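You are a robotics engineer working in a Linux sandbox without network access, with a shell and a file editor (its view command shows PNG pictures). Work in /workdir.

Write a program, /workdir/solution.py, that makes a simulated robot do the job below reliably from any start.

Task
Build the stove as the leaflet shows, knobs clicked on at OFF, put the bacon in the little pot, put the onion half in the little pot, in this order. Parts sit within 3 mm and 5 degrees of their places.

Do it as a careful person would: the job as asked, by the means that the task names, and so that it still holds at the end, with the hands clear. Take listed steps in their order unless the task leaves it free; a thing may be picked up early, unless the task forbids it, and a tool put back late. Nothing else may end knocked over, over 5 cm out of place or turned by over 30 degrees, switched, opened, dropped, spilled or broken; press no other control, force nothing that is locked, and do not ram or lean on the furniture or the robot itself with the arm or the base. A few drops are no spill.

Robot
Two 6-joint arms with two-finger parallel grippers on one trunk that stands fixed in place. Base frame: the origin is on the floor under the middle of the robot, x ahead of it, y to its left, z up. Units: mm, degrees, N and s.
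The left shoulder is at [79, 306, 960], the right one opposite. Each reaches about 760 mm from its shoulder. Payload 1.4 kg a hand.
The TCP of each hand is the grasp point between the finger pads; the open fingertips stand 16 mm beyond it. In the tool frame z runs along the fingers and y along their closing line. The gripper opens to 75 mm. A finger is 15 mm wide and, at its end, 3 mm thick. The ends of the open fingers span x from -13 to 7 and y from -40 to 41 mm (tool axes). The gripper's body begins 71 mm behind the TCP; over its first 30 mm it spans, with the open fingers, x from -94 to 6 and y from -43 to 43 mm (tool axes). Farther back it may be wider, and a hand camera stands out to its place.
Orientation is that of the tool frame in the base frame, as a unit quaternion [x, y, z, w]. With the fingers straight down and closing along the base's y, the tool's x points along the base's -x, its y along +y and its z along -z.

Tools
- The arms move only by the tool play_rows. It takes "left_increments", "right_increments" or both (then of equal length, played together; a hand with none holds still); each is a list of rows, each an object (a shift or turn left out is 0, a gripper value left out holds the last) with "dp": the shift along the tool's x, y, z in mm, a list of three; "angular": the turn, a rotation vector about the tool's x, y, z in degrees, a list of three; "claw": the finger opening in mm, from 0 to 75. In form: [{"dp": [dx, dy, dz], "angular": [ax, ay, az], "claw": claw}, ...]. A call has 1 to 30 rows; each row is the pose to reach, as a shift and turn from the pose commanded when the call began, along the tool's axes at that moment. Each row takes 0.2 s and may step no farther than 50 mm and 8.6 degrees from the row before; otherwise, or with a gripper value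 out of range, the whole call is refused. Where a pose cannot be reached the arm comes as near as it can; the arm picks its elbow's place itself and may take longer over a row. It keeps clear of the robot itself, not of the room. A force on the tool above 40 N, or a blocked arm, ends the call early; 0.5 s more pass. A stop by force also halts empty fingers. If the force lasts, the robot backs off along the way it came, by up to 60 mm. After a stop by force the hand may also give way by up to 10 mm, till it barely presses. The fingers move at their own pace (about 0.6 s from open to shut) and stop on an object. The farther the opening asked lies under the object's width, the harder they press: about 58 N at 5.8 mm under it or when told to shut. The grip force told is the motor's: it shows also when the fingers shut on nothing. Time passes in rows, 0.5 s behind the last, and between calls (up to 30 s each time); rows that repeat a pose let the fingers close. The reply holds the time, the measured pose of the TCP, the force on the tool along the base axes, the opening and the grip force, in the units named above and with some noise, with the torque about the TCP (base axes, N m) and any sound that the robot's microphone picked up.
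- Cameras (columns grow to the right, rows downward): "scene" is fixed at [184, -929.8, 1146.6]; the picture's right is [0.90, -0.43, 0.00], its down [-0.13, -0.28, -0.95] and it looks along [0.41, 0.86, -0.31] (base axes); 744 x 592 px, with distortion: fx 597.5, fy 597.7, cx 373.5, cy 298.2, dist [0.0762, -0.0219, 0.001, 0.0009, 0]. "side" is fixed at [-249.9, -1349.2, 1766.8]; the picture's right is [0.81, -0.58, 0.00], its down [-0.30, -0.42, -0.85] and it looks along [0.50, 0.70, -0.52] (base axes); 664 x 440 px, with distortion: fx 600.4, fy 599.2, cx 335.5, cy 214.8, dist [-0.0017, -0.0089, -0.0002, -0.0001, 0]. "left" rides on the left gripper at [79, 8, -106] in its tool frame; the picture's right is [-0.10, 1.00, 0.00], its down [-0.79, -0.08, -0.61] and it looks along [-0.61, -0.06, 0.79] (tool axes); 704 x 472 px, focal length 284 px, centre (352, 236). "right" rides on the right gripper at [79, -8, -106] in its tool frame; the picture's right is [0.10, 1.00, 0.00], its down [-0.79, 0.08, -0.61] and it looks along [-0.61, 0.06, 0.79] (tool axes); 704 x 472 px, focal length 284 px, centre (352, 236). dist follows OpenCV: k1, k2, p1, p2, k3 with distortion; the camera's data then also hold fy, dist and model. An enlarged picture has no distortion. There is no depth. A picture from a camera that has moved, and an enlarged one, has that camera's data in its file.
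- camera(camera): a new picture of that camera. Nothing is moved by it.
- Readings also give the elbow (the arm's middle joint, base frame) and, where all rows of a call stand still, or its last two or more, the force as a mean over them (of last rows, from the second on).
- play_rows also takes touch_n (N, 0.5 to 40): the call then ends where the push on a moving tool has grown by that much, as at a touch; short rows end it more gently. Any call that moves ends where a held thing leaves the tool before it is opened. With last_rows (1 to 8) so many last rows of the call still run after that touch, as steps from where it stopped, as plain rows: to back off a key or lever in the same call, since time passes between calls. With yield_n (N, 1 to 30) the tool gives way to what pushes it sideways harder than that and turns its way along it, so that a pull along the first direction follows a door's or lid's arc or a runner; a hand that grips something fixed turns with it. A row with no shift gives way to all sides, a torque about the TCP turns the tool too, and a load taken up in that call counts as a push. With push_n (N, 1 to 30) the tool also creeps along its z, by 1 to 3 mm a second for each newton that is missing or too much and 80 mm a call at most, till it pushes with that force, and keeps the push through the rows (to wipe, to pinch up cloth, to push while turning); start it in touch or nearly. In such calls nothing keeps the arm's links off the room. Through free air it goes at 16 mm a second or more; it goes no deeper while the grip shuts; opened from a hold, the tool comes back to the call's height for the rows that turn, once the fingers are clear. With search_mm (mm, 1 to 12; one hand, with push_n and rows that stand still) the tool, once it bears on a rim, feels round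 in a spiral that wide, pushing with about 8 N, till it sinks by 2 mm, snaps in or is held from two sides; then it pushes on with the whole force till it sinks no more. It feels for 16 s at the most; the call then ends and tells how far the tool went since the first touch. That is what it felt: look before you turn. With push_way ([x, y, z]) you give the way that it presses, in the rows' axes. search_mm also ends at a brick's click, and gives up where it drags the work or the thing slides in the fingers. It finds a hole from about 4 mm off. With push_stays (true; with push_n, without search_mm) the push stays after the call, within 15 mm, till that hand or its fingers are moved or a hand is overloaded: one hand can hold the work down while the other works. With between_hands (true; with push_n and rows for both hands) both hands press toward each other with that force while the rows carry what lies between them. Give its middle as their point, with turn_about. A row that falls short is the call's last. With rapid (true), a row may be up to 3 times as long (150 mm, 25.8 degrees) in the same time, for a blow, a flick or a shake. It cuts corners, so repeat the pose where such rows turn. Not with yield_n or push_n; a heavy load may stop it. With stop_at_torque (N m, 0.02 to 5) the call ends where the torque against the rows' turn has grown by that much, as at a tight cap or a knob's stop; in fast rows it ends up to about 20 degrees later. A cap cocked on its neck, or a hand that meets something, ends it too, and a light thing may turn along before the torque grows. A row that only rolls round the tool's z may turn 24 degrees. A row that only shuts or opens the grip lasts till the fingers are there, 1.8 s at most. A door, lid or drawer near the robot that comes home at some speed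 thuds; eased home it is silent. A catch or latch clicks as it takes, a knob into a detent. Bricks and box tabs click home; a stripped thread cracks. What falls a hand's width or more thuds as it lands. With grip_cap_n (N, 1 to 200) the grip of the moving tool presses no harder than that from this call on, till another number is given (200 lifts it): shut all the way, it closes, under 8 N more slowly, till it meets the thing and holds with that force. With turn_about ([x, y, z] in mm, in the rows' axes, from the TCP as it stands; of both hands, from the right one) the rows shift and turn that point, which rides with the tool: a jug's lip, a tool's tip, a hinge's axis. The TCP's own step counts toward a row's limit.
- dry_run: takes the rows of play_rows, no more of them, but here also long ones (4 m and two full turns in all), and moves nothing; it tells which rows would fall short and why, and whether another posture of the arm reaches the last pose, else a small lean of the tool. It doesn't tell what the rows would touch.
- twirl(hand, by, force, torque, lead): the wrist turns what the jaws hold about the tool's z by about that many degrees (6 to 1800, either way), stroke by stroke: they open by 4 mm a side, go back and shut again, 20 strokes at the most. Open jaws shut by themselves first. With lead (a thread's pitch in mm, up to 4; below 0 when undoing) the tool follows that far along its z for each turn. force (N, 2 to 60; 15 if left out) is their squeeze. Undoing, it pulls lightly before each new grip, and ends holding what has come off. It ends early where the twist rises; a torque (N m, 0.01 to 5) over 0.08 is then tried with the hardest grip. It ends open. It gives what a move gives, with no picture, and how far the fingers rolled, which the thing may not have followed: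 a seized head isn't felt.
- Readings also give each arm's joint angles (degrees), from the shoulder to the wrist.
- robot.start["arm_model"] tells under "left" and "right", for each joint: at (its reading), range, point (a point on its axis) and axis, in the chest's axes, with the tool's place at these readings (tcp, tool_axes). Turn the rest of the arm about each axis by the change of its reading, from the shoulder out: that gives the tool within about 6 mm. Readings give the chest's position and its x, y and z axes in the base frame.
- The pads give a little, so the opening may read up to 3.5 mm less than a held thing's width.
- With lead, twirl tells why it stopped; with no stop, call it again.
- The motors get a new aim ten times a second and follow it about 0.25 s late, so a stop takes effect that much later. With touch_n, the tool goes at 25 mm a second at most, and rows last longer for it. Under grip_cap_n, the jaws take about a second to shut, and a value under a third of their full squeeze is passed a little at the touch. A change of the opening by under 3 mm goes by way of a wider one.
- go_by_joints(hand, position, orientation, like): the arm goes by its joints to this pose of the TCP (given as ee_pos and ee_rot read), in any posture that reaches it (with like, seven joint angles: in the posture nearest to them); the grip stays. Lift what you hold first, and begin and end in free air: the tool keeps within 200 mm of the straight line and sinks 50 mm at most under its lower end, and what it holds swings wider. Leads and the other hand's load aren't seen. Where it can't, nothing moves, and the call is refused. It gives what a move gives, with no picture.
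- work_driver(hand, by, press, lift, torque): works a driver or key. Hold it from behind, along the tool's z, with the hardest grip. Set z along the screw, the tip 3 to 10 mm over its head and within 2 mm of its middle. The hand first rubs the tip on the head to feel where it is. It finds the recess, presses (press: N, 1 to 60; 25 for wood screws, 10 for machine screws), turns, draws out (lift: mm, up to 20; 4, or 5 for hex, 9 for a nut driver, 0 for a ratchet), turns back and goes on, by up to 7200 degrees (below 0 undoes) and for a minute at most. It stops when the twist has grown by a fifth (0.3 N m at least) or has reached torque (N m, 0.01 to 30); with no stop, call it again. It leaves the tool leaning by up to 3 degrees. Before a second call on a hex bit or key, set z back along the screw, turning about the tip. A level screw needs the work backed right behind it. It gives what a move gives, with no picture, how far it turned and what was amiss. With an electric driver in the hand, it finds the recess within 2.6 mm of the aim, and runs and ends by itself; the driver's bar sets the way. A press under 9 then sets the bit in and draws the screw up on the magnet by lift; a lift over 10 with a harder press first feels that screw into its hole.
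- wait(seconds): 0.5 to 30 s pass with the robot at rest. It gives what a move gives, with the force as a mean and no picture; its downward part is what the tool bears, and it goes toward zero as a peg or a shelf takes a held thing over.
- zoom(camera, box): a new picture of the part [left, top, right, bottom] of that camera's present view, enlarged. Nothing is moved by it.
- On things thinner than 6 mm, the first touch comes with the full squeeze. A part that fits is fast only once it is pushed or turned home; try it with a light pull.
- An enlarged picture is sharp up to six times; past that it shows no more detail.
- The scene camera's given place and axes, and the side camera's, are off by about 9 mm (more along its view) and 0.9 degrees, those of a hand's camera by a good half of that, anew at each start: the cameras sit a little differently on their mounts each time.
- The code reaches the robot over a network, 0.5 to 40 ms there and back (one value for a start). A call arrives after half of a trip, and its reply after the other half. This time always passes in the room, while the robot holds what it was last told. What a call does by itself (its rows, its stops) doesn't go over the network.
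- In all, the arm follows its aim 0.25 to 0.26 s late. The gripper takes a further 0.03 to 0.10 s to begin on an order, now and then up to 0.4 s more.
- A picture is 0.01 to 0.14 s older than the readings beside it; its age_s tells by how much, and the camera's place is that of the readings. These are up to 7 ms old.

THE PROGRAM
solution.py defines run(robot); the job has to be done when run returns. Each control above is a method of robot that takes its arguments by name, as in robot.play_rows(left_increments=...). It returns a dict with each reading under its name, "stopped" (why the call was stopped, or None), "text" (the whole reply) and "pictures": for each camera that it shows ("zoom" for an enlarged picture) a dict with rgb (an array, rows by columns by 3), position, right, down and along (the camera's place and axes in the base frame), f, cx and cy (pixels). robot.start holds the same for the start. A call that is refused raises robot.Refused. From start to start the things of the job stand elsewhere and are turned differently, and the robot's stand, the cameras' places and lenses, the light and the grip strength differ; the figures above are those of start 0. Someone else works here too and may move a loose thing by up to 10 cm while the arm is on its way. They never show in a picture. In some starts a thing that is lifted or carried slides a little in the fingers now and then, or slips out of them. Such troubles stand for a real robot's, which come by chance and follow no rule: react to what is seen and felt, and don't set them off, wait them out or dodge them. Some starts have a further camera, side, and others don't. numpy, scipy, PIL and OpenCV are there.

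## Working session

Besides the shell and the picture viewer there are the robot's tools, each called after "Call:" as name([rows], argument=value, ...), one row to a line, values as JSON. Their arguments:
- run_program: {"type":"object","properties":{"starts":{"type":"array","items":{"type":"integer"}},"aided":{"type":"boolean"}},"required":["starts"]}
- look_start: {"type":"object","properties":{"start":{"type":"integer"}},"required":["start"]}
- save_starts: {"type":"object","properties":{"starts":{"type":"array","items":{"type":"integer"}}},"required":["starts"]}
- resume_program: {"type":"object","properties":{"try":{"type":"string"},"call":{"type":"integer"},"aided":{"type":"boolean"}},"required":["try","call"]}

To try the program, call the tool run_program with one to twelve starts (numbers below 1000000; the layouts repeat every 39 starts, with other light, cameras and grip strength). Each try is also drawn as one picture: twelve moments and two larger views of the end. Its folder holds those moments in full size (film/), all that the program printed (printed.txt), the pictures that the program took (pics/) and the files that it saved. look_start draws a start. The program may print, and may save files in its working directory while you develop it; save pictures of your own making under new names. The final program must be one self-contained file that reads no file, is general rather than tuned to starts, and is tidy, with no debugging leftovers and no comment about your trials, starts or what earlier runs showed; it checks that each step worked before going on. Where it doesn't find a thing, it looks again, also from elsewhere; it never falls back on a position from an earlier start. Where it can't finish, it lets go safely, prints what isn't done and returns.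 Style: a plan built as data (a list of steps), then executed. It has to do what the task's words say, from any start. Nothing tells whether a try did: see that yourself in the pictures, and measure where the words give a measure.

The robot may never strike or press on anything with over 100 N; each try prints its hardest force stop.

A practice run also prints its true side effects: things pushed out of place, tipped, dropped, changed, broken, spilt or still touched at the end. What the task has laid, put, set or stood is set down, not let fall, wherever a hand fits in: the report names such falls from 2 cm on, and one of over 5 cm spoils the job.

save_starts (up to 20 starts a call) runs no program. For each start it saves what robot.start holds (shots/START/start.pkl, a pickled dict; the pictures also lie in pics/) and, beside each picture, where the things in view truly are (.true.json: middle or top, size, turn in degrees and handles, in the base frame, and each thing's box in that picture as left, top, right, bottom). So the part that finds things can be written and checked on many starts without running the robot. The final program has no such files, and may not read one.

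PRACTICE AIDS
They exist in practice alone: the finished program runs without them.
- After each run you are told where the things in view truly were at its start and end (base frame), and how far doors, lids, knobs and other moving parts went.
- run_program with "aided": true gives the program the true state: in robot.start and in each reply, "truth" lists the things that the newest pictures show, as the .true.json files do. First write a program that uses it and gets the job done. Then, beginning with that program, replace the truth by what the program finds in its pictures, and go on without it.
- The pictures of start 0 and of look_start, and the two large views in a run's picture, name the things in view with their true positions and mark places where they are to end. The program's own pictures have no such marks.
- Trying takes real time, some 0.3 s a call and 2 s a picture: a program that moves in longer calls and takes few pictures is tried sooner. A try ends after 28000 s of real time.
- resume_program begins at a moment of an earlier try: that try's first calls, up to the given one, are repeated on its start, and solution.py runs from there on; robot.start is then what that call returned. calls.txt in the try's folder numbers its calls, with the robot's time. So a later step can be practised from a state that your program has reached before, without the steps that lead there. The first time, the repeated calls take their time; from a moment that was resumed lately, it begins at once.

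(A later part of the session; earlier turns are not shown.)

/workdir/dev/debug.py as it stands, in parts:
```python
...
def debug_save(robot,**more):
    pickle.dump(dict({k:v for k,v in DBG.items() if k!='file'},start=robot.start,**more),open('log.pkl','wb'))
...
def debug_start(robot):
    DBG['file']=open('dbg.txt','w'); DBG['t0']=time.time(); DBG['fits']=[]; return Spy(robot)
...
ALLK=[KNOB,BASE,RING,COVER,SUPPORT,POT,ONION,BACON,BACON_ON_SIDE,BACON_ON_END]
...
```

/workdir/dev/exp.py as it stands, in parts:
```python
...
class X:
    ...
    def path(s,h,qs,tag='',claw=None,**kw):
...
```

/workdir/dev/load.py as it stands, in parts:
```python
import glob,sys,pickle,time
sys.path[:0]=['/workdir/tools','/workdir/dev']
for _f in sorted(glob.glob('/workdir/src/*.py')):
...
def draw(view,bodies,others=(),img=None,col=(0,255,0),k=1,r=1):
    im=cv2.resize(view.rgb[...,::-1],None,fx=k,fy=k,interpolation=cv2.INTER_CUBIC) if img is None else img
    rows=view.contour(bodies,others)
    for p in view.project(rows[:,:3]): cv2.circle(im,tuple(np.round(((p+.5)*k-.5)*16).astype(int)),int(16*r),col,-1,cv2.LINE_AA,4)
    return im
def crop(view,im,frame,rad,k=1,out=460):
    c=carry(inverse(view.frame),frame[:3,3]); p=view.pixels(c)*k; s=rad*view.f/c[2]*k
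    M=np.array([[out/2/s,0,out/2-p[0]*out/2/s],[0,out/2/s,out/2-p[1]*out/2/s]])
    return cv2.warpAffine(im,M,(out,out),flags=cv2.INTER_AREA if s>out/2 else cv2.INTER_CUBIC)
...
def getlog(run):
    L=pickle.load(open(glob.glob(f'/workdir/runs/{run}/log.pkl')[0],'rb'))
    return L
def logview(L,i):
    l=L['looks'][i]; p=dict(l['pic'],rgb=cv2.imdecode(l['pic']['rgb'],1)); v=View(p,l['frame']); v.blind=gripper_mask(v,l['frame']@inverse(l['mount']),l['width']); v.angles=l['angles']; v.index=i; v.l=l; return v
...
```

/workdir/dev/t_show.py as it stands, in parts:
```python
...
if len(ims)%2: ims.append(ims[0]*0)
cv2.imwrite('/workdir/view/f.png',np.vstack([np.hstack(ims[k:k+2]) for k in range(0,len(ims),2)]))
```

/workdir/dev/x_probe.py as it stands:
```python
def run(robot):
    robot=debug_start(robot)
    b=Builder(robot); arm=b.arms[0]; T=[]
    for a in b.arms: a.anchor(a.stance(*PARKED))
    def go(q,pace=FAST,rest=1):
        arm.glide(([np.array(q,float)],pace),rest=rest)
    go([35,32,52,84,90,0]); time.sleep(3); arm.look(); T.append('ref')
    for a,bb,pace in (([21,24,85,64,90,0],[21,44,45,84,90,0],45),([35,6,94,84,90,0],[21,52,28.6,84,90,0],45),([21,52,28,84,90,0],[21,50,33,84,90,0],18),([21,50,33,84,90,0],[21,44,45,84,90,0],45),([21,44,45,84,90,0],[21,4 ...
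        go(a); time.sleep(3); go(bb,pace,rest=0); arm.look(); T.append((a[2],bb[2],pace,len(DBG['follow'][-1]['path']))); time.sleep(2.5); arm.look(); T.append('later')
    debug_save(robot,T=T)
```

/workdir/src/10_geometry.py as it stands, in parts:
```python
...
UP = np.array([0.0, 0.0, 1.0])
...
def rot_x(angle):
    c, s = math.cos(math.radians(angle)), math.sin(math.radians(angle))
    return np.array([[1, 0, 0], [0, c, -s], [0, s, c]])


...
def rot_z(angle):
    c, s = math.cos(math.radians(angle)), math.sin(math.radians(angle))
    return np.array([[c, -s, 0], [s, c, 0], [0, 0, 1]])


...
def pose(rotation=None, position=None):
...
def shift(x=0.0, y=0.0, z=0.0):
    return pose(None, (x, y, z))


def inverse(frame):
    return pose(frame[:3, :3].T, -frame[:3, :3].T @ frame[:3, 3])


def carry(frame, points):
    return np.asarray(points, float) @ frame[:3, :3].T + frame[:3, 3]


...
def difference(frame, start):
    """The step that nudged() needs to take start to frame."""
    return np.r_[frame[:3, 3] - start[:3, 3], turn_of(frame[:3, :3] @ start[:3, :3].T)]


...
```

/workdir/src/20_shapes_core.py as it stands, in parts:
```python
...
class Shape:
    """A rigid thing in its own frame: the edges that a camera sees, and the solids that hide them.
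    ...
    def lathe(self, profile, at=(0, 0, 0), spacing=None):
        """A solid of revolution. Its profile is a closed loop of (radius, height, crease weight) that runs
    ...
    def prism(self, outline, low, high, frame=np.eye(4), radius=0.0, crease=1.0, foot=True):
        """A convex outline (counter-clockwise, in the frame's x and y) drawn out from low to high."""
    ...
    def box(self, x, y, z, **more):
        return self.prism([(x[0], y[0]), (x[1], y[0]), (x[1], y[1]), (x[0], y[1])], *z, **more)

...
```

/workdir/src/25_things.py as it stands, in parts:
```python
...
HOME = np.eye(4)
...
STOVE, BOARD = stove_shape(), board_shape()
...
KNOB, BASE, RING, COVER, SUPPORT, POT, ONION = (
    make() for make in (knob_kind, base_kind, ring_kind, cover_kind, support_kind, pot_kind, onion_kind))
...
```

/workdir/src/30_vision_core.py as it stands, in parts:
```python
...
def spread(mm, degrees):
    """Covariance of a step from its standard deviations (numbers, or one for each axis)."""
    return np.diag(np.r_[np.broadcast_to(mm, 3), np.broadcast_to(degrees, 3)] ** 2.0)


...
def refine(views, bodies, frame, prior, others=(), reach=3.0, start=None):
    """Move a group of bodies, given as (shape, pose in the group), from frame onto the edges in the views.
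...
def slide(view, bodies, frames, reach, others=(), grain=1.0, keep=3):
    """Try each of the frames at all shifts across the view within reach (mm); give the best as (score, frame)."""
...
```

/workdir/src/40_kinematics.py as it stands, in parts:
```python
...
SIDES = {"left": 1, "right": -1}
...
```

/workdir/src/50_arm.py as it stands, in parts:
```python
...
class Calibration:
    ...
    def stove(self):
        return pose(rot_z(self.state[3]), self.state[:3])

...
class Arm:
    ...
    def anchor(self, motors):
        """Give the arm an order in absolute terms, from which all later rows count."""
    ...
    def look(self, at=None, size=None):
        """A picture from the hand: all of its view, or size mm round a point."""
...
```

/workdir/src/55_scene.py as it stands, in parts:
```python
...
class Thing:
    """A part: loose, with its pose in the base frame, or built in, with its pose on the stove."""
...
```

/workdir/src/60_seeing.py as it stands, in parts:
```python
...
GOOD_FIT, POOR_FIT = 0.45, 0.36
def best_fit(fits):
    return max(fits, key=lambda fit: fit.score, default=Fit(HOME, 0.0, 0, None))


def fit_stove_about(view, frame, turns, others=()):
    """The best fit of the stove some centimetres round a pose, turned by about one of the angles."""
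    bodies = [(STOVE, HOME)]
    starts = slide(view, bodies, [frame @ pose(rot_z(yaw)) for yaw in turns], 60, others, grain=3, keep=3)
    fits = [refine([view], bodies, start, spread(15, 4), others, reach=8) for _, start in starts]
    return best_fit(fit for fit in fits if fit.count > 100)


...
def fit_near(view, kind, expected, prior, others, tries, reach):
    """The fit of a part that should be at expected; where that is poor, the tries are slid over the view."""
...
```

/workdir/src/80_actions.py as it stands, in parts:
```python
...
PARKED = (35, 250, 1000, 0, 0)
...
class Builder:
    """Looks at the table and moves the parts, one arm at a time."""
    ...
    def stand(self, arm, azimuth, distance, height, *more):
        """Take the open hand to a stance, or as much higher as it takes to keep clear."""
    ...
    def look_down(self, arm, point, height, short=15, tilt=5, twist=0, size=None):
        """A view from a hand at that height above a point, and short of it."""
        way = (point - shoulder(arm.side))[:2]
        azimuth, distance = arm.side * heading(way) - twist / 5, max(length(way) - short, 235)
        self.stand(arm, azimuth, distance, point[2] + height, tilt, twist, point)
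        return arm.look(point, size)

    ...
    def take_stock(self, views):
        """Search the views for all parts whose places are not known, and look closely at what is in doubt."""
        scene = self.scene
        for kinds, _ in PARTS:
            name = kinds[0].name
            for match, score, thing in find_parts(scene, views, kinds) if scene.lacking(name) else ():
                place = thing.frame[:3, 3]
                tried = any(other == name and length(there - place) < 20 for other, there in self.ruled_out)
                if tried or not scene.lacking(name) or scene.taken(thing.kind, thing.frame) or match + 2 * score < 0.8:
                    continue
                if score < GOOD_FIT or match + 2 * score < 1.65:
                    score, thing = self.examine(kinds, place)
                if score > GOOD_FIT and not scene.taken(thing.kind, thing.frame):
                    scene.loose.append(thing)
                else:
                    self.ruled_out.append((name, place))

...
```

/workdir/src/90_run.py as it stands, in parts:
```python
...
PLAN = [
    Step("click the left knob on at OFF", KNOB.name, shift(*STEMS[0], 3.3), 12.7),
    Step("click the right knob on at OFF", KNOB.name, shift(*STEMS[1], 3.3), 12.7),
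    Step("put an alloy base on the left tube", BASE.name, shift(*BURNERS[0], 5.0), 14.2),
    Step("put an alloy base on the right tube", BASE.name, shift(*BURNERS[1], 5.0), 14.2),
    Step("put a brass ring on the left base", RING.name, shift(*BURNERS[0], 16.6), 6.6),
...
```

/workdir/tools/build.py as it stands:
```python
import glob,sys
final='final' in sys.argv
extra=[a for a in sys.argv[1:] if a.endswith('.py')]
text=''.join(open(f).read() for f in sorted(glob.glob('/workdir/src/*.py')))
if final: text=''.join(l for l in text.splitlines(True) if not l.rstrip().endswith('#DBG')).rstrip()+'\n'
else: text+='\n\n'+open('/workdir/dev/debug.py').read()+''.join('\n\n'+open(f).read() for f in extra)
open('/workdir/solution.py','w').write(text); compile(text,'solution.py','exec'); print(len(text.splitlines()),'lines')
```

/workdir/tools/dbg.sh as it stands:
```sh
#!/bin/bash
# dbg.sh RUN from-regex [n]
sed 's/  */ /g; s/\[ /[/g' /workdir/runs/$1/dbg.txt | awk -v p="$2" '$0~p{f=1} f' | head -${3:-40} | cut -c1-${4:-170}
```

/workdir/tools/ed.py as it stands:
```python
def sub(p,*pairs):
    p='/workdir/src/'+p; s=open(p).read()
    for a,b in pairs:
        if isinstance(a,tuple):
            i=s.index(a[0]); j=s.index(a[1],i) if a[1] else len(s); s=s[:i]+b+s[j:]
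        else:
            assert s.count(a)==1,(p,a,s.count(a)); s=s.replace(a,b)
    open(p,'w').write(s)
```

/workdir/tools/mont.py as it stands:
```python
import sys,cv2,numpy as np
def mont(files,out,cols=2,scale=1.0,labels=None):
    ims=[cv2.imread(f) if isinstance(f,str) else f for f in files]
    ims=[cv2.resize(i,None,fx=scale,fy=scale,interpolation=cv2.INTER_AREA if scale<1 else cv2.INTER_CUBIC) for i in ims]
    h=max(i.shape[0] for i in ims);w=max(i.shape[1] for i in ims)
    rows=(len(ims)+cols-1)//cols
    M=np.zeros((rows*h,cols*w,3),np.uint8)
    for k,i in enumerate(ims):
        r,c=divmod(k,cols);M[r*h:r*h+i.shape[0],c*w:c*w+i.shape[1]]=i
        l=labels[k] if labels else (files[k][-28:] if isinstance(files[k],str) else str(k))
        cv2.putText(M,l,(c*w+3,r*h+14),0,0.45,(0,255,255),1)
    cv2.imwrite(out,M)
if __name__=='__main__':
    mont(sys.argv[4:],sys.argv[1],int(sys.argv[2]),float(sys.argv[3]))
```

```bash
cd /workdir && python - <<'E'
import sys; sys.path.insert(0,'/workdir/tools')
from ed import sub
sub('80_actions.py',("if score < GOOD_FIT or match + 2 * score < 1.65:","if score < (GOOD_FIT if match > 0.7 else GOOD_FIT + 0.1):"))
E
tail -3 runs/017_start9/calls.txt | cut -c1-150; export OMP_NUM_THREADS=1 OPENBLAS_NUM_THREADS=1; python - <<'E'
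exec(open('/workdir/dev/load.py').read())
L=getlog('017_start9'); 
open('/workdir/dev/x_probe.py','w').write('''
def run(robot):
    robot=debug_start(robot)
    P={h:robot.camera(camera=h)['pictures'][h] for h in SIDES}
    robot.start=dict(robot.wait(seconds=.5),pictures=P)
    b=Builder(robot); b.calibration.state=np.array(%s); sc=b.scene
    sc.boards=[shift(*sc.stove[:2,3]+[-35,s*315],sc.table) for s in (1,-1)]
    for st in PLAN[:11]: sc.built.append(Thing([k for k in ALLK if k.name==st.name][0],st.seat))
    for a in b.arms: a.anchor(a.motors)
    b.working=b.arms[1]; b.stand(b.arms[1],*PARKED); b.working=b.arms[0]
    pot=carry(sc.stove,(82,28,50))
    for a in b.arms:
        for how in ((125,15,5,0),(125,-25,0,0),(170,0,5,0),(125,30,5,45),(125,30,5,-45),(100,90,35,20),(130,-20,-10,60),(130,-20,-10,-60)):
            try: b.look_down(a,pot,*how); b.working.look(pot+20*UP,200)
            except Trouble as t: print(t)
    debug_save(robot,state=b.calibration.state)
'''%L['state'].round(3).tolist())
E
python tools/build.py dev/x_probe.py; cat dev/t_ba3.py | head -40
```

```text
249 495.1 s play_rows
250 495.1 s camera
251 499.7 s play_rows
1969 lines
for f in('load','shapes0','ba'): exec(open(f'/workdir/dev/{f}.py').read())
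PAR.update(base=dict(r=28.9,h=11.3,cr=16.4,ch=16.4,cr2=15,H=18,ir=10.55),ring=dict(r=25.65,h=11.35,r2=25.2,H=12,ir2=18,ir=17,ih=10.9),
 cover=dict(r=28,z0=4.5,z1=11.25,r2=27.7,z2=12.5),knob=dict(r=15.85,h=13.9,r2=14.55,h2=15.6,bl=15.1,bw=4.1,H=26.9,p0=1.9,p1=14.1,pw=1.5),
 support=dict(r=63,ir=56.1,h=6.7,p0=56.3,p1=62.5,pw=3.2,H=49.7,a0=31,az0=42.8,az1=33.5),pot=dict(r=61.8,H=55.5,ir=58.9,rb=59.4,zb=8.1,hx=78.8,hy=17.5,hz0=41.4,hz1=49.8))
try: PAR.update(pickle.load(open('dev/par3.pkl','rb')))
except Exception: pass
SH=[k.shape for k in ALLK]+[STOVE,BOARD]
NM=['knob','base','ring','cover','support','pot']; SEATZ={0:3.3,1:5.0,2:16.8,3:24.2,4:0,5:50}
runs=[a for a in sys.argv[1:] if '_' in a]; logs=[getlog(r) for r in runs]
for n in [a for a in sys.argv[1:] if '_' not in a]:
    j=NM.index(n); par=PAR[n]; its=[]; S0=make(n,par)
    for L in logs:
        table=L['state'][2]-52
        for f in L['fits']:
            if f['kind']!=j or f['score']<.5: continue
            v=logview(L,f['i']); v.frame=f['view']; others=[(SH[m],fr) for m,fr in f['others']]; eye=v.frame[:3,3]; F=f['frame'].copy(); F0=F.copy()
            if f['what']=='check':
                S=refine([v],[(STOVE,HOME)],others[0][1],spread(20,5),others[1:]+[(S0,F)],reach=1.5)
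                e=inverse(S.frame)@F; seat=(inverse(others[0][1])@f['expected'])[:3,3].round(); seat[2]=SEATZ[j]
                if length(e[:2,3]-seat[:2])>5: continue
                F0=S.frame@pose(rot_z(yaw_of(e)),seat); pr=spread((1,1,.3) if j<5 else (5,5,.3),(.3,.3,3))
                F[:3,3]=eye+(F[:3,3]-eye)*(F0[2,3]-eye[2])/(F[2,3]-eye[2])
            elif f['what']=='inspect' and lean_of(F)<2:
                z=table+9*(F[2,3]>table+7.2); F[:3,3]=eye+(F[:3,3]-eye)*(z-eye[2])/(F[2,3]-eye[2]); F0=pose(rot_z(yaw_of(F)),F[:3,3]); pr=spread((9,9,1.5),(.5,.5,3))
            else: pr=spread(9,3)
            F=refine([v],[(S0,HOME)],F0,pr,others,reach=1,start=F).frame
            its.append(dict(views=[v],build=lambda p:[(make(n,p),I4)],frame=F,frame0=F0,prior=pr,others=others,what=f['what']))
    print(n,len(its)); ba(its,par,['z2'] if n=='cover' else [],widths=(.4,.3,.3,.25,.25,.2) if n!='pot' else (.7,.5,.5,.4,.3,.3),psig=.5)
    print('  dz',[(it['what'][0:3],round(float(difference(it['frame'],it['frame0'])[2]),1)) for it in its])
    try: P=pickle.load(open('dev/par3.pkl','rb'))
    except Exception: P={}
    P[n]=par; pickle.dump(P,open('dev/par3.pkl','wb'))
```

Call:
resume_program(try="017_start9", call=251, aided=true)

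```text
start 9: the program ran to its end; ended at 609 s after 60 calls; force stops 0; side effects: none; picture: runs/023_start9/film.png
truly, at the start (base frame, mm): table stove middle [485.0, 125.0, 775.0], turned -90.0 degrees; alloy ring base middle [335.0, 355.0, 758.0], turned -90.0 degrees; brass flame ring middle [512.0, 338.0, 755.0], turned -78.0 degrees; black flame cover middle [573.0, -109.0, 756.0], turned 26.0 degrees; pan support middle [326.0, 568.0, 771.0], turned 88.0 degrees; alloy ring base middle [289.0, 219.0, 749.0], turned 130.0 degrees; brass flame ring middle [271.0, -97.0, 746.0], turned -165.0 degrees; black flame cover middle [320.0, 55.0, 747.0], turned -156.0 degrees; pan support middle [520.0, 498.0, 774.0], turned -45.0 degrees; little pot middle [540.0, -246.0, 777.0], turned -89.0 degrees; stove knob middle [251.0, -255.0, 753.0], turned 69.0 degrees; stove knob middle [410.0, -100.0, 762.0], turned 64.0 degrees; bacon middle [342.0, -247.0, 762.0], turned -143.0 degrees; little pot top [540.0, -246.0, 753.0], turned 91.0 degrees; onion half middle [417.0, -249.0, 763.0], turned -3.0 degrees; little pot board middle [471.0, -199.0, 759.0], turned -89.0 degrees
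truly, at the end (base frame, mm): table stove middle [485.0, 125.0, 775.0], turned -90.0 degrees; alloy ring base middle [513.0, 207.0, 806.0], turned -110.0 degrees; brass flame ring middle [512.0, 42.0, 815.0], turned -108.0 degrees; black flame cover middle [512.0, 42.0, 823.0], turned 36.0 degrees; pan support middle [512.0, 208.0, 817.0], turned 0.0 degrees; alloy ring base middle [513.0, 43.0, 806.0], turned 100.0 degrees; brass flame ring middle [512.0, 207.0, 815.0], turned -115.0 degrees; black flame cover middle [515.0, 206.0, 827.0], turned -126.0 degrees; pan support middle [513.0, 42.0, 817.0], turned -90.0 degrees; little pot middle [513.0, 44.0, 870.0], turned -90.0 degrees; stove knob middle [409.0, 80.0, 810.0], turned -90.0 degrees; stove knob middle [409.0, 170.0, 809.0], turned -89.0 degrees; bacon middle [541.0, 37.0, 859.0], turned -110.0 degrees; little pot top [513.0, 44.0, 846.0], turned 90.0 degrees; onion half middle [495.0, 38.0, 860.0], turned -1.0 degrees; little pot board middle [471.0, -199.0, 759.0], turned -89.0 degrees
```

```bash
cd /workdir && cat dev/ba.py; grep -n "pot" -A8 dev/shapes0.py | head -24
```

```text
from scipy.spatial import cKDTree
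def ba(items,par,fix,widths=(1.5,1,.7,.5,.35,.25,.25,.2,.2),psig=3,verbose=True):
    """items: dict(views,build(par)->bodies,frame,frame0,prior[,others]); par: dict, updated"""
    keys=[k for k in par if k not in fix]; p0=dict(par); nk=len(keys)
    for width in widths:
        data=[]
        cache={}
        for it in items:
            ck=it.get('key',0)
            if ck not in cache: cache[ck]=[it['build'](par)]+[it['build'](dict(par,**{k:par[k]+.01})) for k in keys]
            Bs=cache[ck]; F=it['frame']; D=[]
            for v in it['views']:
                rows=v.contour([(s,F@i) for s,i in Bs[0]],it.get('others',()))
                if len(rows)<8: continue
                pix,nrm,rate=v.edge_geometry(rows); sc=np.median(np.linalg.norm(rate,axis=1)); sig=max(width*sc,.7); step=max(1,min(sig/2,.5*sc))
                off,bel=v.edge_peaks(pix,nrm,step,int(3*sig/step)+2)
                J=[rate,np.radians(np.cross(rows[:,:3]-F[:3,3],rate))]
                for B in Bs[1:]:
                    r2=v.contour([(s,F@i) for s,i in B]); d,ix=cKDTree(r2[:,:3]).query(rows[:,:3])
                    J.append((((r2[ix,:3]-rows[:,:3])*rate).sum(1)/.01*(d<.05))[:,None])
                D.append((np.hstack(J)/sig,off/sig,bel,rows[:,9]))
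            data.append(D)
        n=len(items)*6+nk; x=np.zeros(n)
        for _ in range(8):
            A=np.zeros((n,n));b=np.zeros(n)
            A[-nk:,-nk:]+=np.eye(nk)/psig**2; b[-nk:]-=np.array([par[k]-p0[k] for k in keys])/psig**2
            for i,(it,D) in enumerate(zip(items,data)):
                ix=np.r_[np.arange(6)+6*i,np.arange(n-nk,n)]; K=np.linalg.inv(it['prior'])
                A[6*i:6*i+6,6*i:6*i+6]+=K; b[6*i:6*i+6]-=K@difference(it['frame'],it['frame0']); m=c=0
                for J,off,bel,w in D:
                    near=bel*np.exp(-.5*(off-(J@x[ix])[:,None])**2);tot=near.sum(1);tr=w*tot/(tot+.25)*.5
                    A[np.ix_(ix,ix)]+=(J.T*tr)@J; b[ix]+=J.T@(tr*(near*off).sum(1)/(tot+1e-9)); m+=w@near.max(1); c+=w.sum()
                it['score']=m/max(c,1)
            x=np.linalg.solve(A,b)
        for i,it in enumerate(items): it['frame']=nudged(it['frame'],x[6*i:6*i+6])
        for k,d in zip(keys,x[-nk:]): par[k]=float(par[k]+d)
    sd=np.sqrt(np.diag(np.linalg.inv(A))[-nk:])
    if verbose: print(' '.join(f'{k}={par[k]:.2f}({s:.2f})' for k,s in zip(keys,sd)),'\n scores',np.array([it['score'] for it in items]))
10: pot=dict(r=61,H=56,ir=57.5,rb=57,zb=4,hx=78,hy=18,hz0=41,hz1=49),
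11- bacon=dict(x=19,y=15,H=27,rho=2.5),
12- onion=dict(r=22,z=6,H=27,nr=3.5))
13:FIX=dict(stove=['hx','rho'],base=['r'],ring=['r'],cover=['r','z2'],knob=['r'],support=['r'],pot=['r'],bacon=['x','rho'],onion=['r'])
14-def make(name,p):
15-    globals().update({'_'+k:v for k,v in p.items()})
16-    if name=='stove':
17-        s=Shape(5).box((-_hx,_hx),(-_hy,_hy),(-_H,0),radius=_rho,crease=0,foot=False)
18-        for k in(-1,1):
19-            s.lathe([(0,0,-1),(_dr,0,.5),(_dr,_dh,.3),(_dr2,_dh2,0),(0,_dh2,-1)],(k*_bx,_by,0),3)
20-            s.lathe([(0,_dh2,-1),(_tr,_dh2,0),(_tr,_th,.5),(_tr2,_th2,1),(0,_th2,-1)],(k*_bx,_by,0),1.5)
21-            s.lathe([(0,0,-1),(_cr,0,1),(_cr,_ch,1),(_sr,_ch,-1),(_sr,_sh,0),(_sr2,_sh2,0),(0,_sh2,-1)],(k*_sx,_sy,0),1.5)
--
38:    if name=='pot':
39-        s=Shape(4).lathe([(0,0,-1),(_rb-4,0,0),(_rb,_zb,0),(_r-1,_H-3,-1),(_r,_H-2.5,0),(_r,_H-.5,0),(_r-1,_H,0),(_ir,_H-1,1.5),(_rb-3,4,-1),(0,4,-1)])
40-        for k in(0,180): s.box((56,_hx),(-_hy,_hy),(_hz0,_hz1),frame=pose(rot_z(k)),radius=2,crease=0)
41-        return s
42-    if name=='bacon': return Shape(1.5).box((-_x,_x),(-_y,_y),(0,_H),radius=_rho,crease=0)
43-    if name=='onion':
44-        return Shape(2).lathe([(0,0,-1),(_r-1,0,1)]+[(_r*math.cos(a),_z+(_H-_z)*math.sin(a),0) for a in np.radians(range(0,90,12))]+[(_nr,_H,1),(0,_H,-1)])
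45-PAR['stove']['sy']=-75
46-PAR['finger']=dict(ax=6,az=16,by=3,cx=6,cy=7,cz=-12,dx=6,dy=21,dz=-52,ex=-6,fx=-45,fy=0.5,fz=-25)
```

```bash
cd /workdir && export OMP_NUM_THREADS=1 OPENBLAS_NUM_THREADS=1; cat runs/023_start9/printed.txt; ls runs/023_start9/film runs/017_start9/film; tools/dbg.sh 017_start9 "STEP put a black cover on the left" 16 150; python - <<'E'
exec(open('/workdir/dev/load.py').read())
ims=[]
for run,ids in (('017_start9',[f['i'] for f in getlog('017_start9')['fits'] if f['what']=='check'][6::2]),('023_start9',[0,4,6,8])):
    L=getlog(run); S=pose(rot_z(L['state'][3]),L['state'][:3])
    for i in ids:
        v=logview(L,i); im=crop(v,v.rgb[...,::-1].copy(),S@shift(-82,28,25),60,out=350); cv2.putText(im,'%s %d'%(run[:3],i),(4,16),0,.55,(0,0,255),2); ims.append(im)
cv2.imwrite('view/f.png',np.vstack([np.hstack(ims[:4]),np.hstack(ims[-4:])]))
E
```

```text
runs/017_start9/film:
00_0s.png
01_27s.png
02_69s.png
03_94s.png
04_117s.png
05_148s.png
06_182s.png
07_227s.png
08_270s.png
09_341s.png
10_404s.png
11_500s.png

runs/023_start9/film:
00_0s.png
01_27s.png
02_77s.png
03_103s.png
04_132s.png
05_168s.png
06_204s.png
07_255s.png
08_318s.png
09_401s.png
10_504s.png
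11_609s.png
STEP put a black cover on the left ring 325.16
 leg black cover left 4.61 tilt 16.00 final True [44.71 30.32 120.01 13.94 91.14 4.51] [12.09 41.07 81.59 42.02 90.35 2.05]
 inspect #35 black cover 0.86 114 [-0.2 -0.01 -0.56 -0.61 0.4 -0. ] lean 0.49 z 744.84
 leg black cover left 2.56 tilt 16.00 final True [44.34 30.3 120.25 13.58 90.35 4.35] [12.09 41.07 81.59 42.02 90.35 2.05]
 take miss [-0.83 -0.41 -0.58 0.18 0.14 -0.39]
 gripped 54.60 56 51.40 [-0.83 -0.68 -0.68 0.08 0.13 -0.58]
 in hand #36 black cover 0.83 80 [0.13 0.05 0.12 -0.32 1.25 0.17] lean 1.74 z 845.10
 stove 0.68 344.80 [-0.74 -1.58 -0.25 -0.14 0.09 -0.17]
 line up [0. 1. 0. -0.29 0.11 0. ]
 line up [0. 0.94 0. 0.04 0.13 0. ]
 lowered [-0.48 -0.39 0.33 -0.14 -0.07 0.07] (-3.90 0.00 1.40)
 stove 0.70 393.40 [0.14 -0.04 1.12 0.01 0.03 -0. ]
 check #37 black cover 0.86 114 [-0.56 -0.47 0.53 0.85 0.81 0. ] lean 1.17 z 820.73
STEP put a black cover on the right ring 358.30
 leg black cover right 5.81 tilt 28.00 final True [19.06 54.61 74.35 23.25 84.41 -9.47] [36.79 54.14 58.88 38.93 88.24 -2.76]
 inspect #38 black cover 0.83 115 [-0.33 -0.22 0.42 -0.26 -0.37 -0. ] lean 0.47 z 752.83
```

View /workdir/view/f.png

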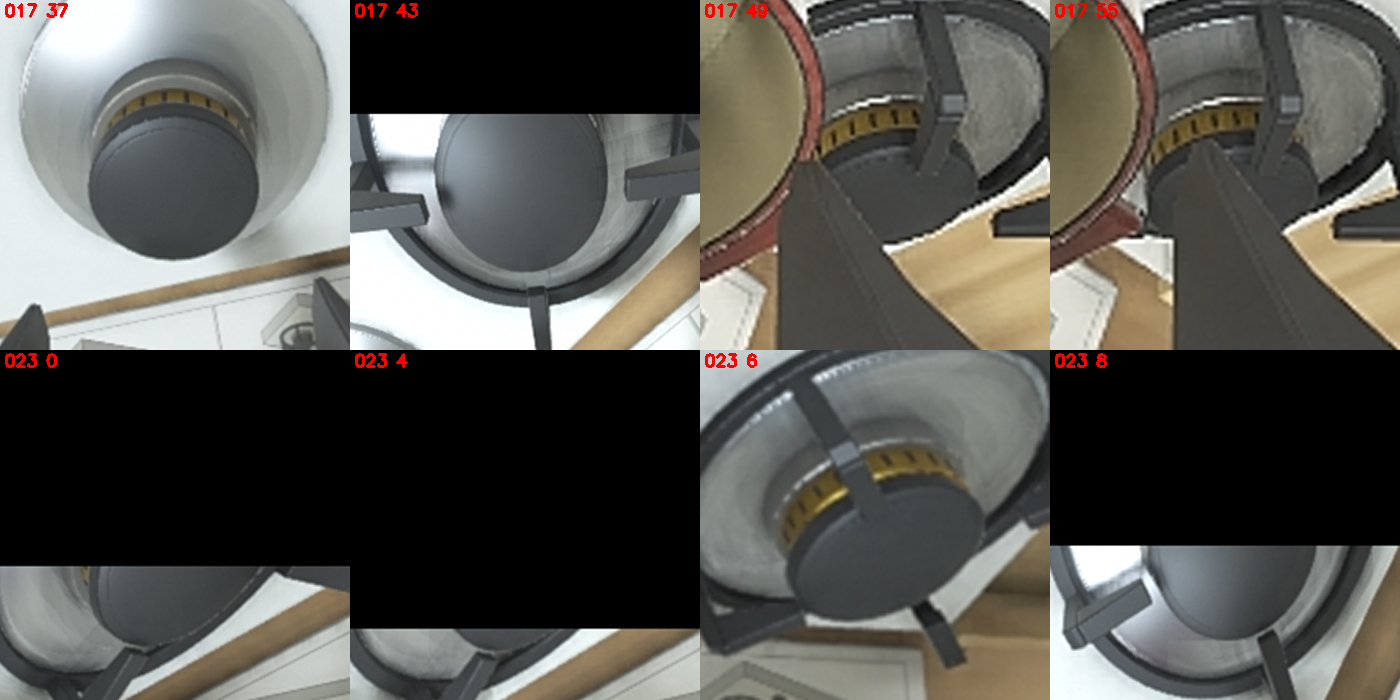

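```bash
cd /workdir && cat > dev/t_pot.py <<'E'
for f in('load','ba'): exec(open(f'/workdir/dev/{f}.py').read())
KN={k.name:k for k in ALLK[::-1]}
def built(S,skip=None): return [(KN[st.name].shape,S@st.seat) for i,st in enumerate(PLAN[:11]) if i!=skip]
def stove_in(v,S,pot=None):
    f=fit_stove_about(v,S,[0],built(S)); 
    return refine([v],[(STOVE,HOME)],f.frame,spread(10,3),built(f.frame),reach=1.5)
if __name__=='__main__':
  for run,ids in (('017_start9',[37,49,55]),('023_start9',range(0,32,2))):
    L=getlog(run); S=pose(rot_z(L['state'][3]),L['state'][:3])
    for i in ids:
        v=logview(L,i); f=stove_in(v,S)
        if not f.score: print(run,i,'none'); continue
        out=[run,i,'%.2f %d'%(f.score,f.count),np.sqrt(np.diag(f.covariance)).round(1)]
        for j,k in ((6,COVER),(10,POT)):
            e=f.frame@PLAN[j].seat; g=fit_near(v,k,e,spread(2.5,(3,3,4)),[(STOVE,f.frame)]+built(f.frame,j)[:10 if i!=37 or run[1]=='2' else 6],[e],15)
            out+=['%.2f %d'%(g.score,g.count),difference(inverse(f.frame)@g.frame,PLAN[j].seat).round(1)]
        print(*out)
E
export OMP_NUM_THREADS=1 OPENBLAS_NUM_THREADS=1; python dev/t_pot.py | sed 's/  */ /g; s/\[ /[/g; s/_start9//'
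```

```text
017 37 0.70 197 [0.1 0.1 0.2 0.1 0.2 0.1] 0.84 114 [0.7 -0.1 0.2 -0.9 0.3 -0. ] 0.19 177 [1.3 1.9 1.5 -1.4 -0.9 1.6]
017 49 0.60 169 [0.1 0.3 0.5 0.1 0.4 0.1] 0.70 59 [1.9 0.5 -2.6 -1. -0.3 -0. ] 0.66 315 [-1.1 2.8 -3.4 -2.1 0.4 0.8]
017 55 0.72 122 [0.3 0.2 0.5 0.2 0.3 0.1] 0.61 62 [0. 0.5 -0.4 -0.4 -0.2 0. ] 0.65 328 [-1.5 0.4 1.6 -0.3 -0. -0.1]
023 0 0.52 159 [0.3 0.2 0.4 0.3 0.4 0.2] 0.63 47 [5.4 0. 6.9 4.6 -0.1 0.1] 0.50 308 [1.1 5.7 -10.7 -4.2 1.3 0.4]
023 2 0.50 102 [0.5 0.3 0.8 0.5 0.5 0.3] 0.00 0 [0. 0. -0. 0. 0. 0.] 0.68 346 [-5.3 2.2 -8.5 -2.8 -5.7 -1.3]
023 4 0.47 131 [0.5 0.3 0.9 0.4 0.5 0.3] 0.00 0 [0. 0. -0. 0. 0. 0.] 0.35 341 [-9.9 4.2 -8.6 -4.1 -1.3 5.9]
023 6 0.71 212 [0.2 0.2 0.4 0.2 0.2 0.1] 0.76 111 [1. 3.7 1.5 5.4 -2.1 0. ] 0.66 280 [-0.5 0.3 0.1 -0.4 0.5 -0.9]
023 8 0.64 168 [0.2 0.2 0.3 0.2 0.3 0.1] 0.79 47 [-0.8 2.7 1.5 0.8 1.3 -0.1] 0.61 276 [-2.7 1.2 1.9 0.4 -0.3 1.1]
023 10 0.73 149 [0.3 0.2 0.3 0.1 0.3 0.2] 0.65 107 [1.4 2.5 2.3 8.2 -2.8 0.1] 0.59 292 [-0.5 3.1 1.7 1. 0.4 1.8]
023 12 0.75 183 [0.2 0.1 0.5 0.2 0.3 0.1] 0.70 110 [0.4 3.9 1.3 5.5 -1.9 0. ] 0.68 203 [-2. 1.4 -0.1 -0.2 1.2 1. ]
023 14 0.75 200 [0.2 0.2 0.3 0.2 0.3 0.1] 0.83 81 [-0.4 6.9 1.5 1.4 -1.1 -0. ] 0.51 165 [0.7 8.5 -6.2 -1.6 0.6 0.9]
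023 16 0.28 144 [0.3 0.4 0.7 0.2 0.4 0.2] 0.32 48 [10.7 -1.4 -10.8 -0.1 6.9 0.6] 0.20 228 [-2.9 3.1 6.7 -1. 3.8 1.4]
023 18 0.70 147 [0.1 0.2 0.5 0.2 0.2 0.1] 0.60 87 [0.9 2.5 0.7 5.4 -0.9 0.1] 0.66 347 [-2.5 0.1 -4. -0.1 1.2 -0. ]
023 20 0.62 141 [0.3 0.2 0.5 0.2 0.3 0.1] 0.59 109 [-1.1 3. 2. 5.5 -2.8 -0. ] 0.63 351 [-2.8 -1.6 4.1 0.2 -0.8 -0.7]
023 22 0.52 198 [0.3 0.2 0.3 0.2 0.2 0.1] 0.57 83 [-7.5 3.8 -1. 5.7 -6.5 -0.2] 0.69 262 [-12.5 2.8 2.5 -0.1 -2.2 -0.2]
023 24 0.89 118 [0.3 0.3 1. 0.4 0.3 0.2] 0.00 0 [-0. 0. 0. 0. 0. 0.] 0.57 270 [-3.3 0.3 1.9 -1.1 -0.8 -0.5]
023 26 0.73 170 [0.3 0.2 0.3 0.1 0.2 0.1] 0.62 111 [-0.1 4.2 2.2 6. -2.3 -0. ] 0.64 296 [-1.6 0.9 1.6 -0.4 0.1 -0.2]
023 28 0.72 203 [0.2 0.2 0.2 0.2 0.2 0.1] 0.59 109 [1.4 3.7 2.9 6.7 -2.9 0.1] 0.62 193 [-0.1 1.4 2. -0.4 -0.2 0.2]
023 30 0.38 87 [0.9 0.8 1.6 1.1 0.7 0.5] 0.00 0 [-0. -0. -0. 0. 0. 0.] 0.30 201 [-1. -24.4 4.1 -6.7 -2. 0.6]
```

```bash
cd /workdir && cat > dev/t_pot2.py <<'E'
_n=__name__; __name__='x'; exec(open('/workdir/dev/t_pot.py').read()); __name__=_n
L=getlog('023_start9'); S=pose(rot_z(L['state'][3]),L['state'][:3]); ims=[]
seats={i:st.seat for i,st in enumerate(PLAN[:10]) if i!=6}
seats[8]=seats[8]@shift(-1,-1); seats[9]=seats[9]@shift(1,0)
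B=[(STOVE,HOME)]+[(KN[PLAN[i].name].shape,s) for i,s in seats.items()]
out=[]
for i in range(0,32,2):
    v=logview(L,i); t=time.time(); O=lambda F:[(POT.shape,F@PLAN[10].seat),(COVER.shape,F@PLAN[6].seat)]
    f=best_fit(refine([v],B,S,spread(10,1.),O(st),reach=3,start=st) for _,st in slide(v,B,[S],30,O(S),grain=2,keep=2)); t=time.time()-t
    if not f.score: continue
    e=f.frame@PLAN[10].seat; oth=[(s,f.frame@x) for s,x in B]
    g=fit_near(v,POT,e,spread(2.5,(3,3,4)),oth,[e],15)
    print(i,'%.1fs %.2f %d'%(t,f.score,f.count),difference(f.frame,S).round(1),'| %.2f %d'%(g.score,g.count),difference(inverse(f.frame)@g.frame,PLAN[10].seat).round(1))
    out.append((i,inverse(f.frame)@v.frame,f.score,f.count))
    if i in (0,2,18,22): ims.append(draw(v,oth,O(f.frame),r=.7))
pickle.dump(out,open('/tmp/potviews.pkl','wb'))
cv2.imwrite('view/f.png',np.vstack([np.hstack(ims[:2]),np.hstack(ims[2:])]))
E
export OMP_NUM_THREADS=1 OPENBLAS_NUM_THREADS=1; python dev/t_pot2.py | sed 's/  */ /g; s/\[ /[/g; s/_start9//'
```

```text
0 0.4s 0.61 499 [-0.1 -0.9 0.9 -0.1 0.4 -0.2] | 0.63 313 [-0.9 -0.6 2.2 0.5 0.3 -0.1]
2 0.4s 0.61 256 [0. -0.4 0.4 -0.4 0.1 -0.1] | 0.69 347 [-0.9 -0.8 2.6 -0.1 0.5 0.3]
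4 0.4s 0.66 381 [-0.2 -0.3 1. -0.1 0.5 -0.1] | 0.68 357 [-1.1 -0.9 2.2 0.6 0.5 0.6]
6 0.3s 0.59 1396 [0.5 -0.2 0.8 -0.4 -0.2 -0.2] | 0.66 279 [-1. 0.5 1.6 -0.3 0.2 -0.5]
8 0.4s 0.66 881 [-0.8 -0.1 1.4 0. -0. -0. ] | 0.59 277 [-0. 0.7 1.1 0.5 0.3 1. ]
10 0.5s 0.59 999 [-1.4 0.5 0. 0. 0.1 -0.2] | 0.59 292 [-0.8 2.3 1.6 0. 0.4 1.3]
12 0.2s 0.58 1313 [-0.4 -0.6 -0. -0.5 -0.1 -0.2] | 0.68 204 [-2. 0.7 1.2 -0.3 0.9 1. ]
14 0.4s 0.61 1132 [-1.4 0.7 1.1 0.1 0.1 -0.1] | 0.52 163 [-0.2 0.5 1.3 0.7 0.4 0.8]
16 0.5s 0.60 1054 [-1.1 -0.7 0.8 -0.4 0.1 -0. ] | 0.64 306 [-1.8 0.6 1. -0.1 0.2 -0. ]
18 0.5s 0.57 953 [-0.9 -0.3 1.4 -0.3 0. -0. ] | 0.66 348 [-1.6 0.6 1.1 -0.1 0.2 0.2]
20 0.5s 0.55 1138 [-2.3 -0. 0.8 -0.3 0.2 0.1] | 0.63 351 [-1.5 0.5 0.8 -0.2 0.2 0. ]
22 0.5s 0.60 1444 [-0. 0.3 0.3 -0.2 -0.2 -0. ] | 0.69 264 [-0.8 1.6 1.6 -0.2 0.3 0.4]
24 0.5s 0.61 704 [-1. 0. 0.2 -0.2 0.1 0.1] | 0.56 269 [-2.3 0.2 1.6 -0.5 -0.1 0.8]
26 0.5s 0.60 1450 [-0.5 0.2 -0.7 -0.4 -0. -0.1] | 0.63 296 [-1.3 1. 1.9 -0.4 0.1 -0. ]
28 0.5s 0.60 1445 [-1.6 0.9 -1.1 -0. 0. 0. ] | 0.63 193 [-0.5 1.7 1.4 -0.1 0. 0.5]
30 0.4s 0.61 521 [0.2 -0.5 0.6 -0.1 -0.1 -0.1] | 0.49 184 [-2.9 0.2 1. 0.1 -0.4 -0.4]
```

```bash
cd /workdir && cat > dev/t_pot3.py <<'E'
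_n=__name__; __name__='x'; exec(open('/workdir/dev/t_pot.py').read()); __name__=_n
L=getlog('023_start9'); V=[]
for i,fr,s,c in pickle.load(open('/tmp/potviews.pkl','rb')):
    if c<600: continue
    v=logview(L,i); z=logview(L,i+1); z.frame=fr@inverse(v.frame)@z.frame; v.frame=fr; V.append(z)
def pot(p):
    s=Shape(2).lathe([(0,0,-1),(p['r0'],0,0),(p['rb'],p['zb'],0),(p['r']-1,p['H']-3,-1),(p['r'],p['H']-2.5,0),(p['r'],p['H']-.5,0),(p['r']-1,p['H'],0),(p['ir'],p['H']-1,1.5),(56.7,4,-1),(0,4,-1)],spacing=4)
    for k in(0,180): s.box((56,p['hx']),(-p['hy'],p['hy']),(p['hz0'],p['hz1']),frame=pose(rot_z(k)),radius=2,crease=0)
    return [(s,HOME)]
par=dict(r0=55.7,rb=59.7,zb=8.9,r=62,H=55.5,ir=58.4,hx=78,hy=17.5,hz0=42,hz1=50.5)
F=shift(81,28.5,50); it=dict(views=V,build=pot,frame=F,frame0=F,prior=spread((3,3,.02),(.02,.02,3)),others=built(HOME,10))
ba([it],par,[],widths=(1,.7,.5,.4,.3,.3),psig=1.5); print(difference(it['frame'],shift(82,28,50)))
sh=pot(par)
for v in V:
    f=refine([v],sh,it['frame'],spread(3,3),it['others'],reach=1); g=refine([v],sh,it['frame'],spread((3,3,.3),(.2,.2,3)),it['others'],reach=1); print(v.index,'%.2f'%f.score,difference(f.frame,it['frame']).round(1),difference(g.frame,it['frame'])[:2].round(1))
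cv2.imwrite('view/f.png',np.hstack([draw(v,[(sh[0][0],it['frame'])],it['others'],r=.8) for v in (V[0],V[8])]))
def sup(p):
    s=Shape(3).lathe([(p['ir'],0,0),(p['r'],0,0),(p['r'],p['h'],.2),(p['ir'],p['h'],.2)])
    for a in (45,135,225,315):
        u=pose(rot_z(a)@rot_x(90))
        s.prism([(p['p0'],p['h']),(p['p1'],p['h']),(p['p1'],p['H']),(p['p0'],p['H'])],-p['pw'],p['pw'],u,.5,0)
        s.prism([(p['a0'],p['az0']),(p['p0']+1,p['az1']),(p['p0']+1,p['H']),(p['a0'],p['H'])],-p['pw'],p['pw'],u,.5,0)
    return [(s,HOME)]
V=[]
for i,fr,s,c in pickle.load(open('/tmp/potviews.pkl','rb')):
    if c>600: v=logview(L,i); v.frame=fr; V.append(v)
par=dict(r=63.5,ir=56.3,h=6.1,p0=56.8,p1=62.8,pw=3.3,H=49.1,a0=31.2,az0=42.3,az1=33.4)
its=[dict(views=V,build=sup,frame=PLAN[j].seat,frame0=PLAN[j].seat,prior=spread((3,3,.02),(.02,.02,3)),others=built(HOME,j)) for j in (8,9)]
ba(its,par,[],widths=(.7,.5,.4,.3),psig=1.); print([difference(i['frame'],i['frame0']) for i in its])
E
export OMP_NUM_THREADS=1 OPENBLAS_NUM_THREADS=1; python dev/t_pot3.py | sed 's/  */ /g; s/\[ /[/g; s/_start9//'
```

```text
r0=53.16(0.06) rb=60.00(0.06) zb=12.60(0.17) r=61.17(0.02) H=56.17(0.03) ir=58.36(0.02) hx=77.74(0.04) hy=17.48(0.06) hz0=42.59(0.07) hz1=50.55(0.07) 
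 scores [0.54]
[-0.86 -0.29 0. -0.05 0.01 -0.11]
7 0.57 [-0.2 -0. -0.2 -0. 0.3 0.9] [-0.1 -0.1]
9 0.53 [-1. -0.1 0.8 0.7 0.1 -0.4] [-0.5 -0.2]
11 0.61 [-0.4 -0. 0.2 -0.1 0.1 0.7] [-0.4 0.2]
13 0.61 [-0.1 0.2 -0.8 -0.1 0.3 0.9] [-0. -0.1]
15 0.56 [-1.2 -0.6 0.5 -0.8 0.5 0.2] [-0.7 -0.1]
17 0.55 [0. -0.1 -0.6 0.3 0.2 0.3] [0.2 -0.4]
19 0.58 [-0.7 0.5 -1.2 0.2 0.6 0.9] [0.1 -0.6]
21 0.60 [-0.6 0.1 -1.3 0.1 0.6 0.8] [0.5 -0.3]
23 0.55 [-0.1 0. 0.1 -0. 0.3 0.5] [-0. 0.]
25 0.53 [-0.4 -0.2 -0.4 -0.3 0.1 -0. ] [0.6 0.2]
27 0.56 [-0.3 0.2 -0.2 -0.3 0.3 0.5] [-0.3 0.4]
29 0.56 [0.2 -0.2 0.6 0.2 -0.2 0. ] [-0.1 -0. ]
r=63.42(0.03) ir=56.72(0.04) h=6.65(0.08) p0=56.93(0.07) p1=62.92(0.05) pw=3.19(0.04) H=49.28(0.10) a0=31.35(0.13) az0=42.44(0.23) az1=33.15(0.23) 
 scores [0.62 0.66]
[array([-1.06, -0.7 , 0.02, 0.01, 0.02, -0.2 ]), array([0.96, 0.13, -0.01, 0. , 0.01, 0.01])]
```

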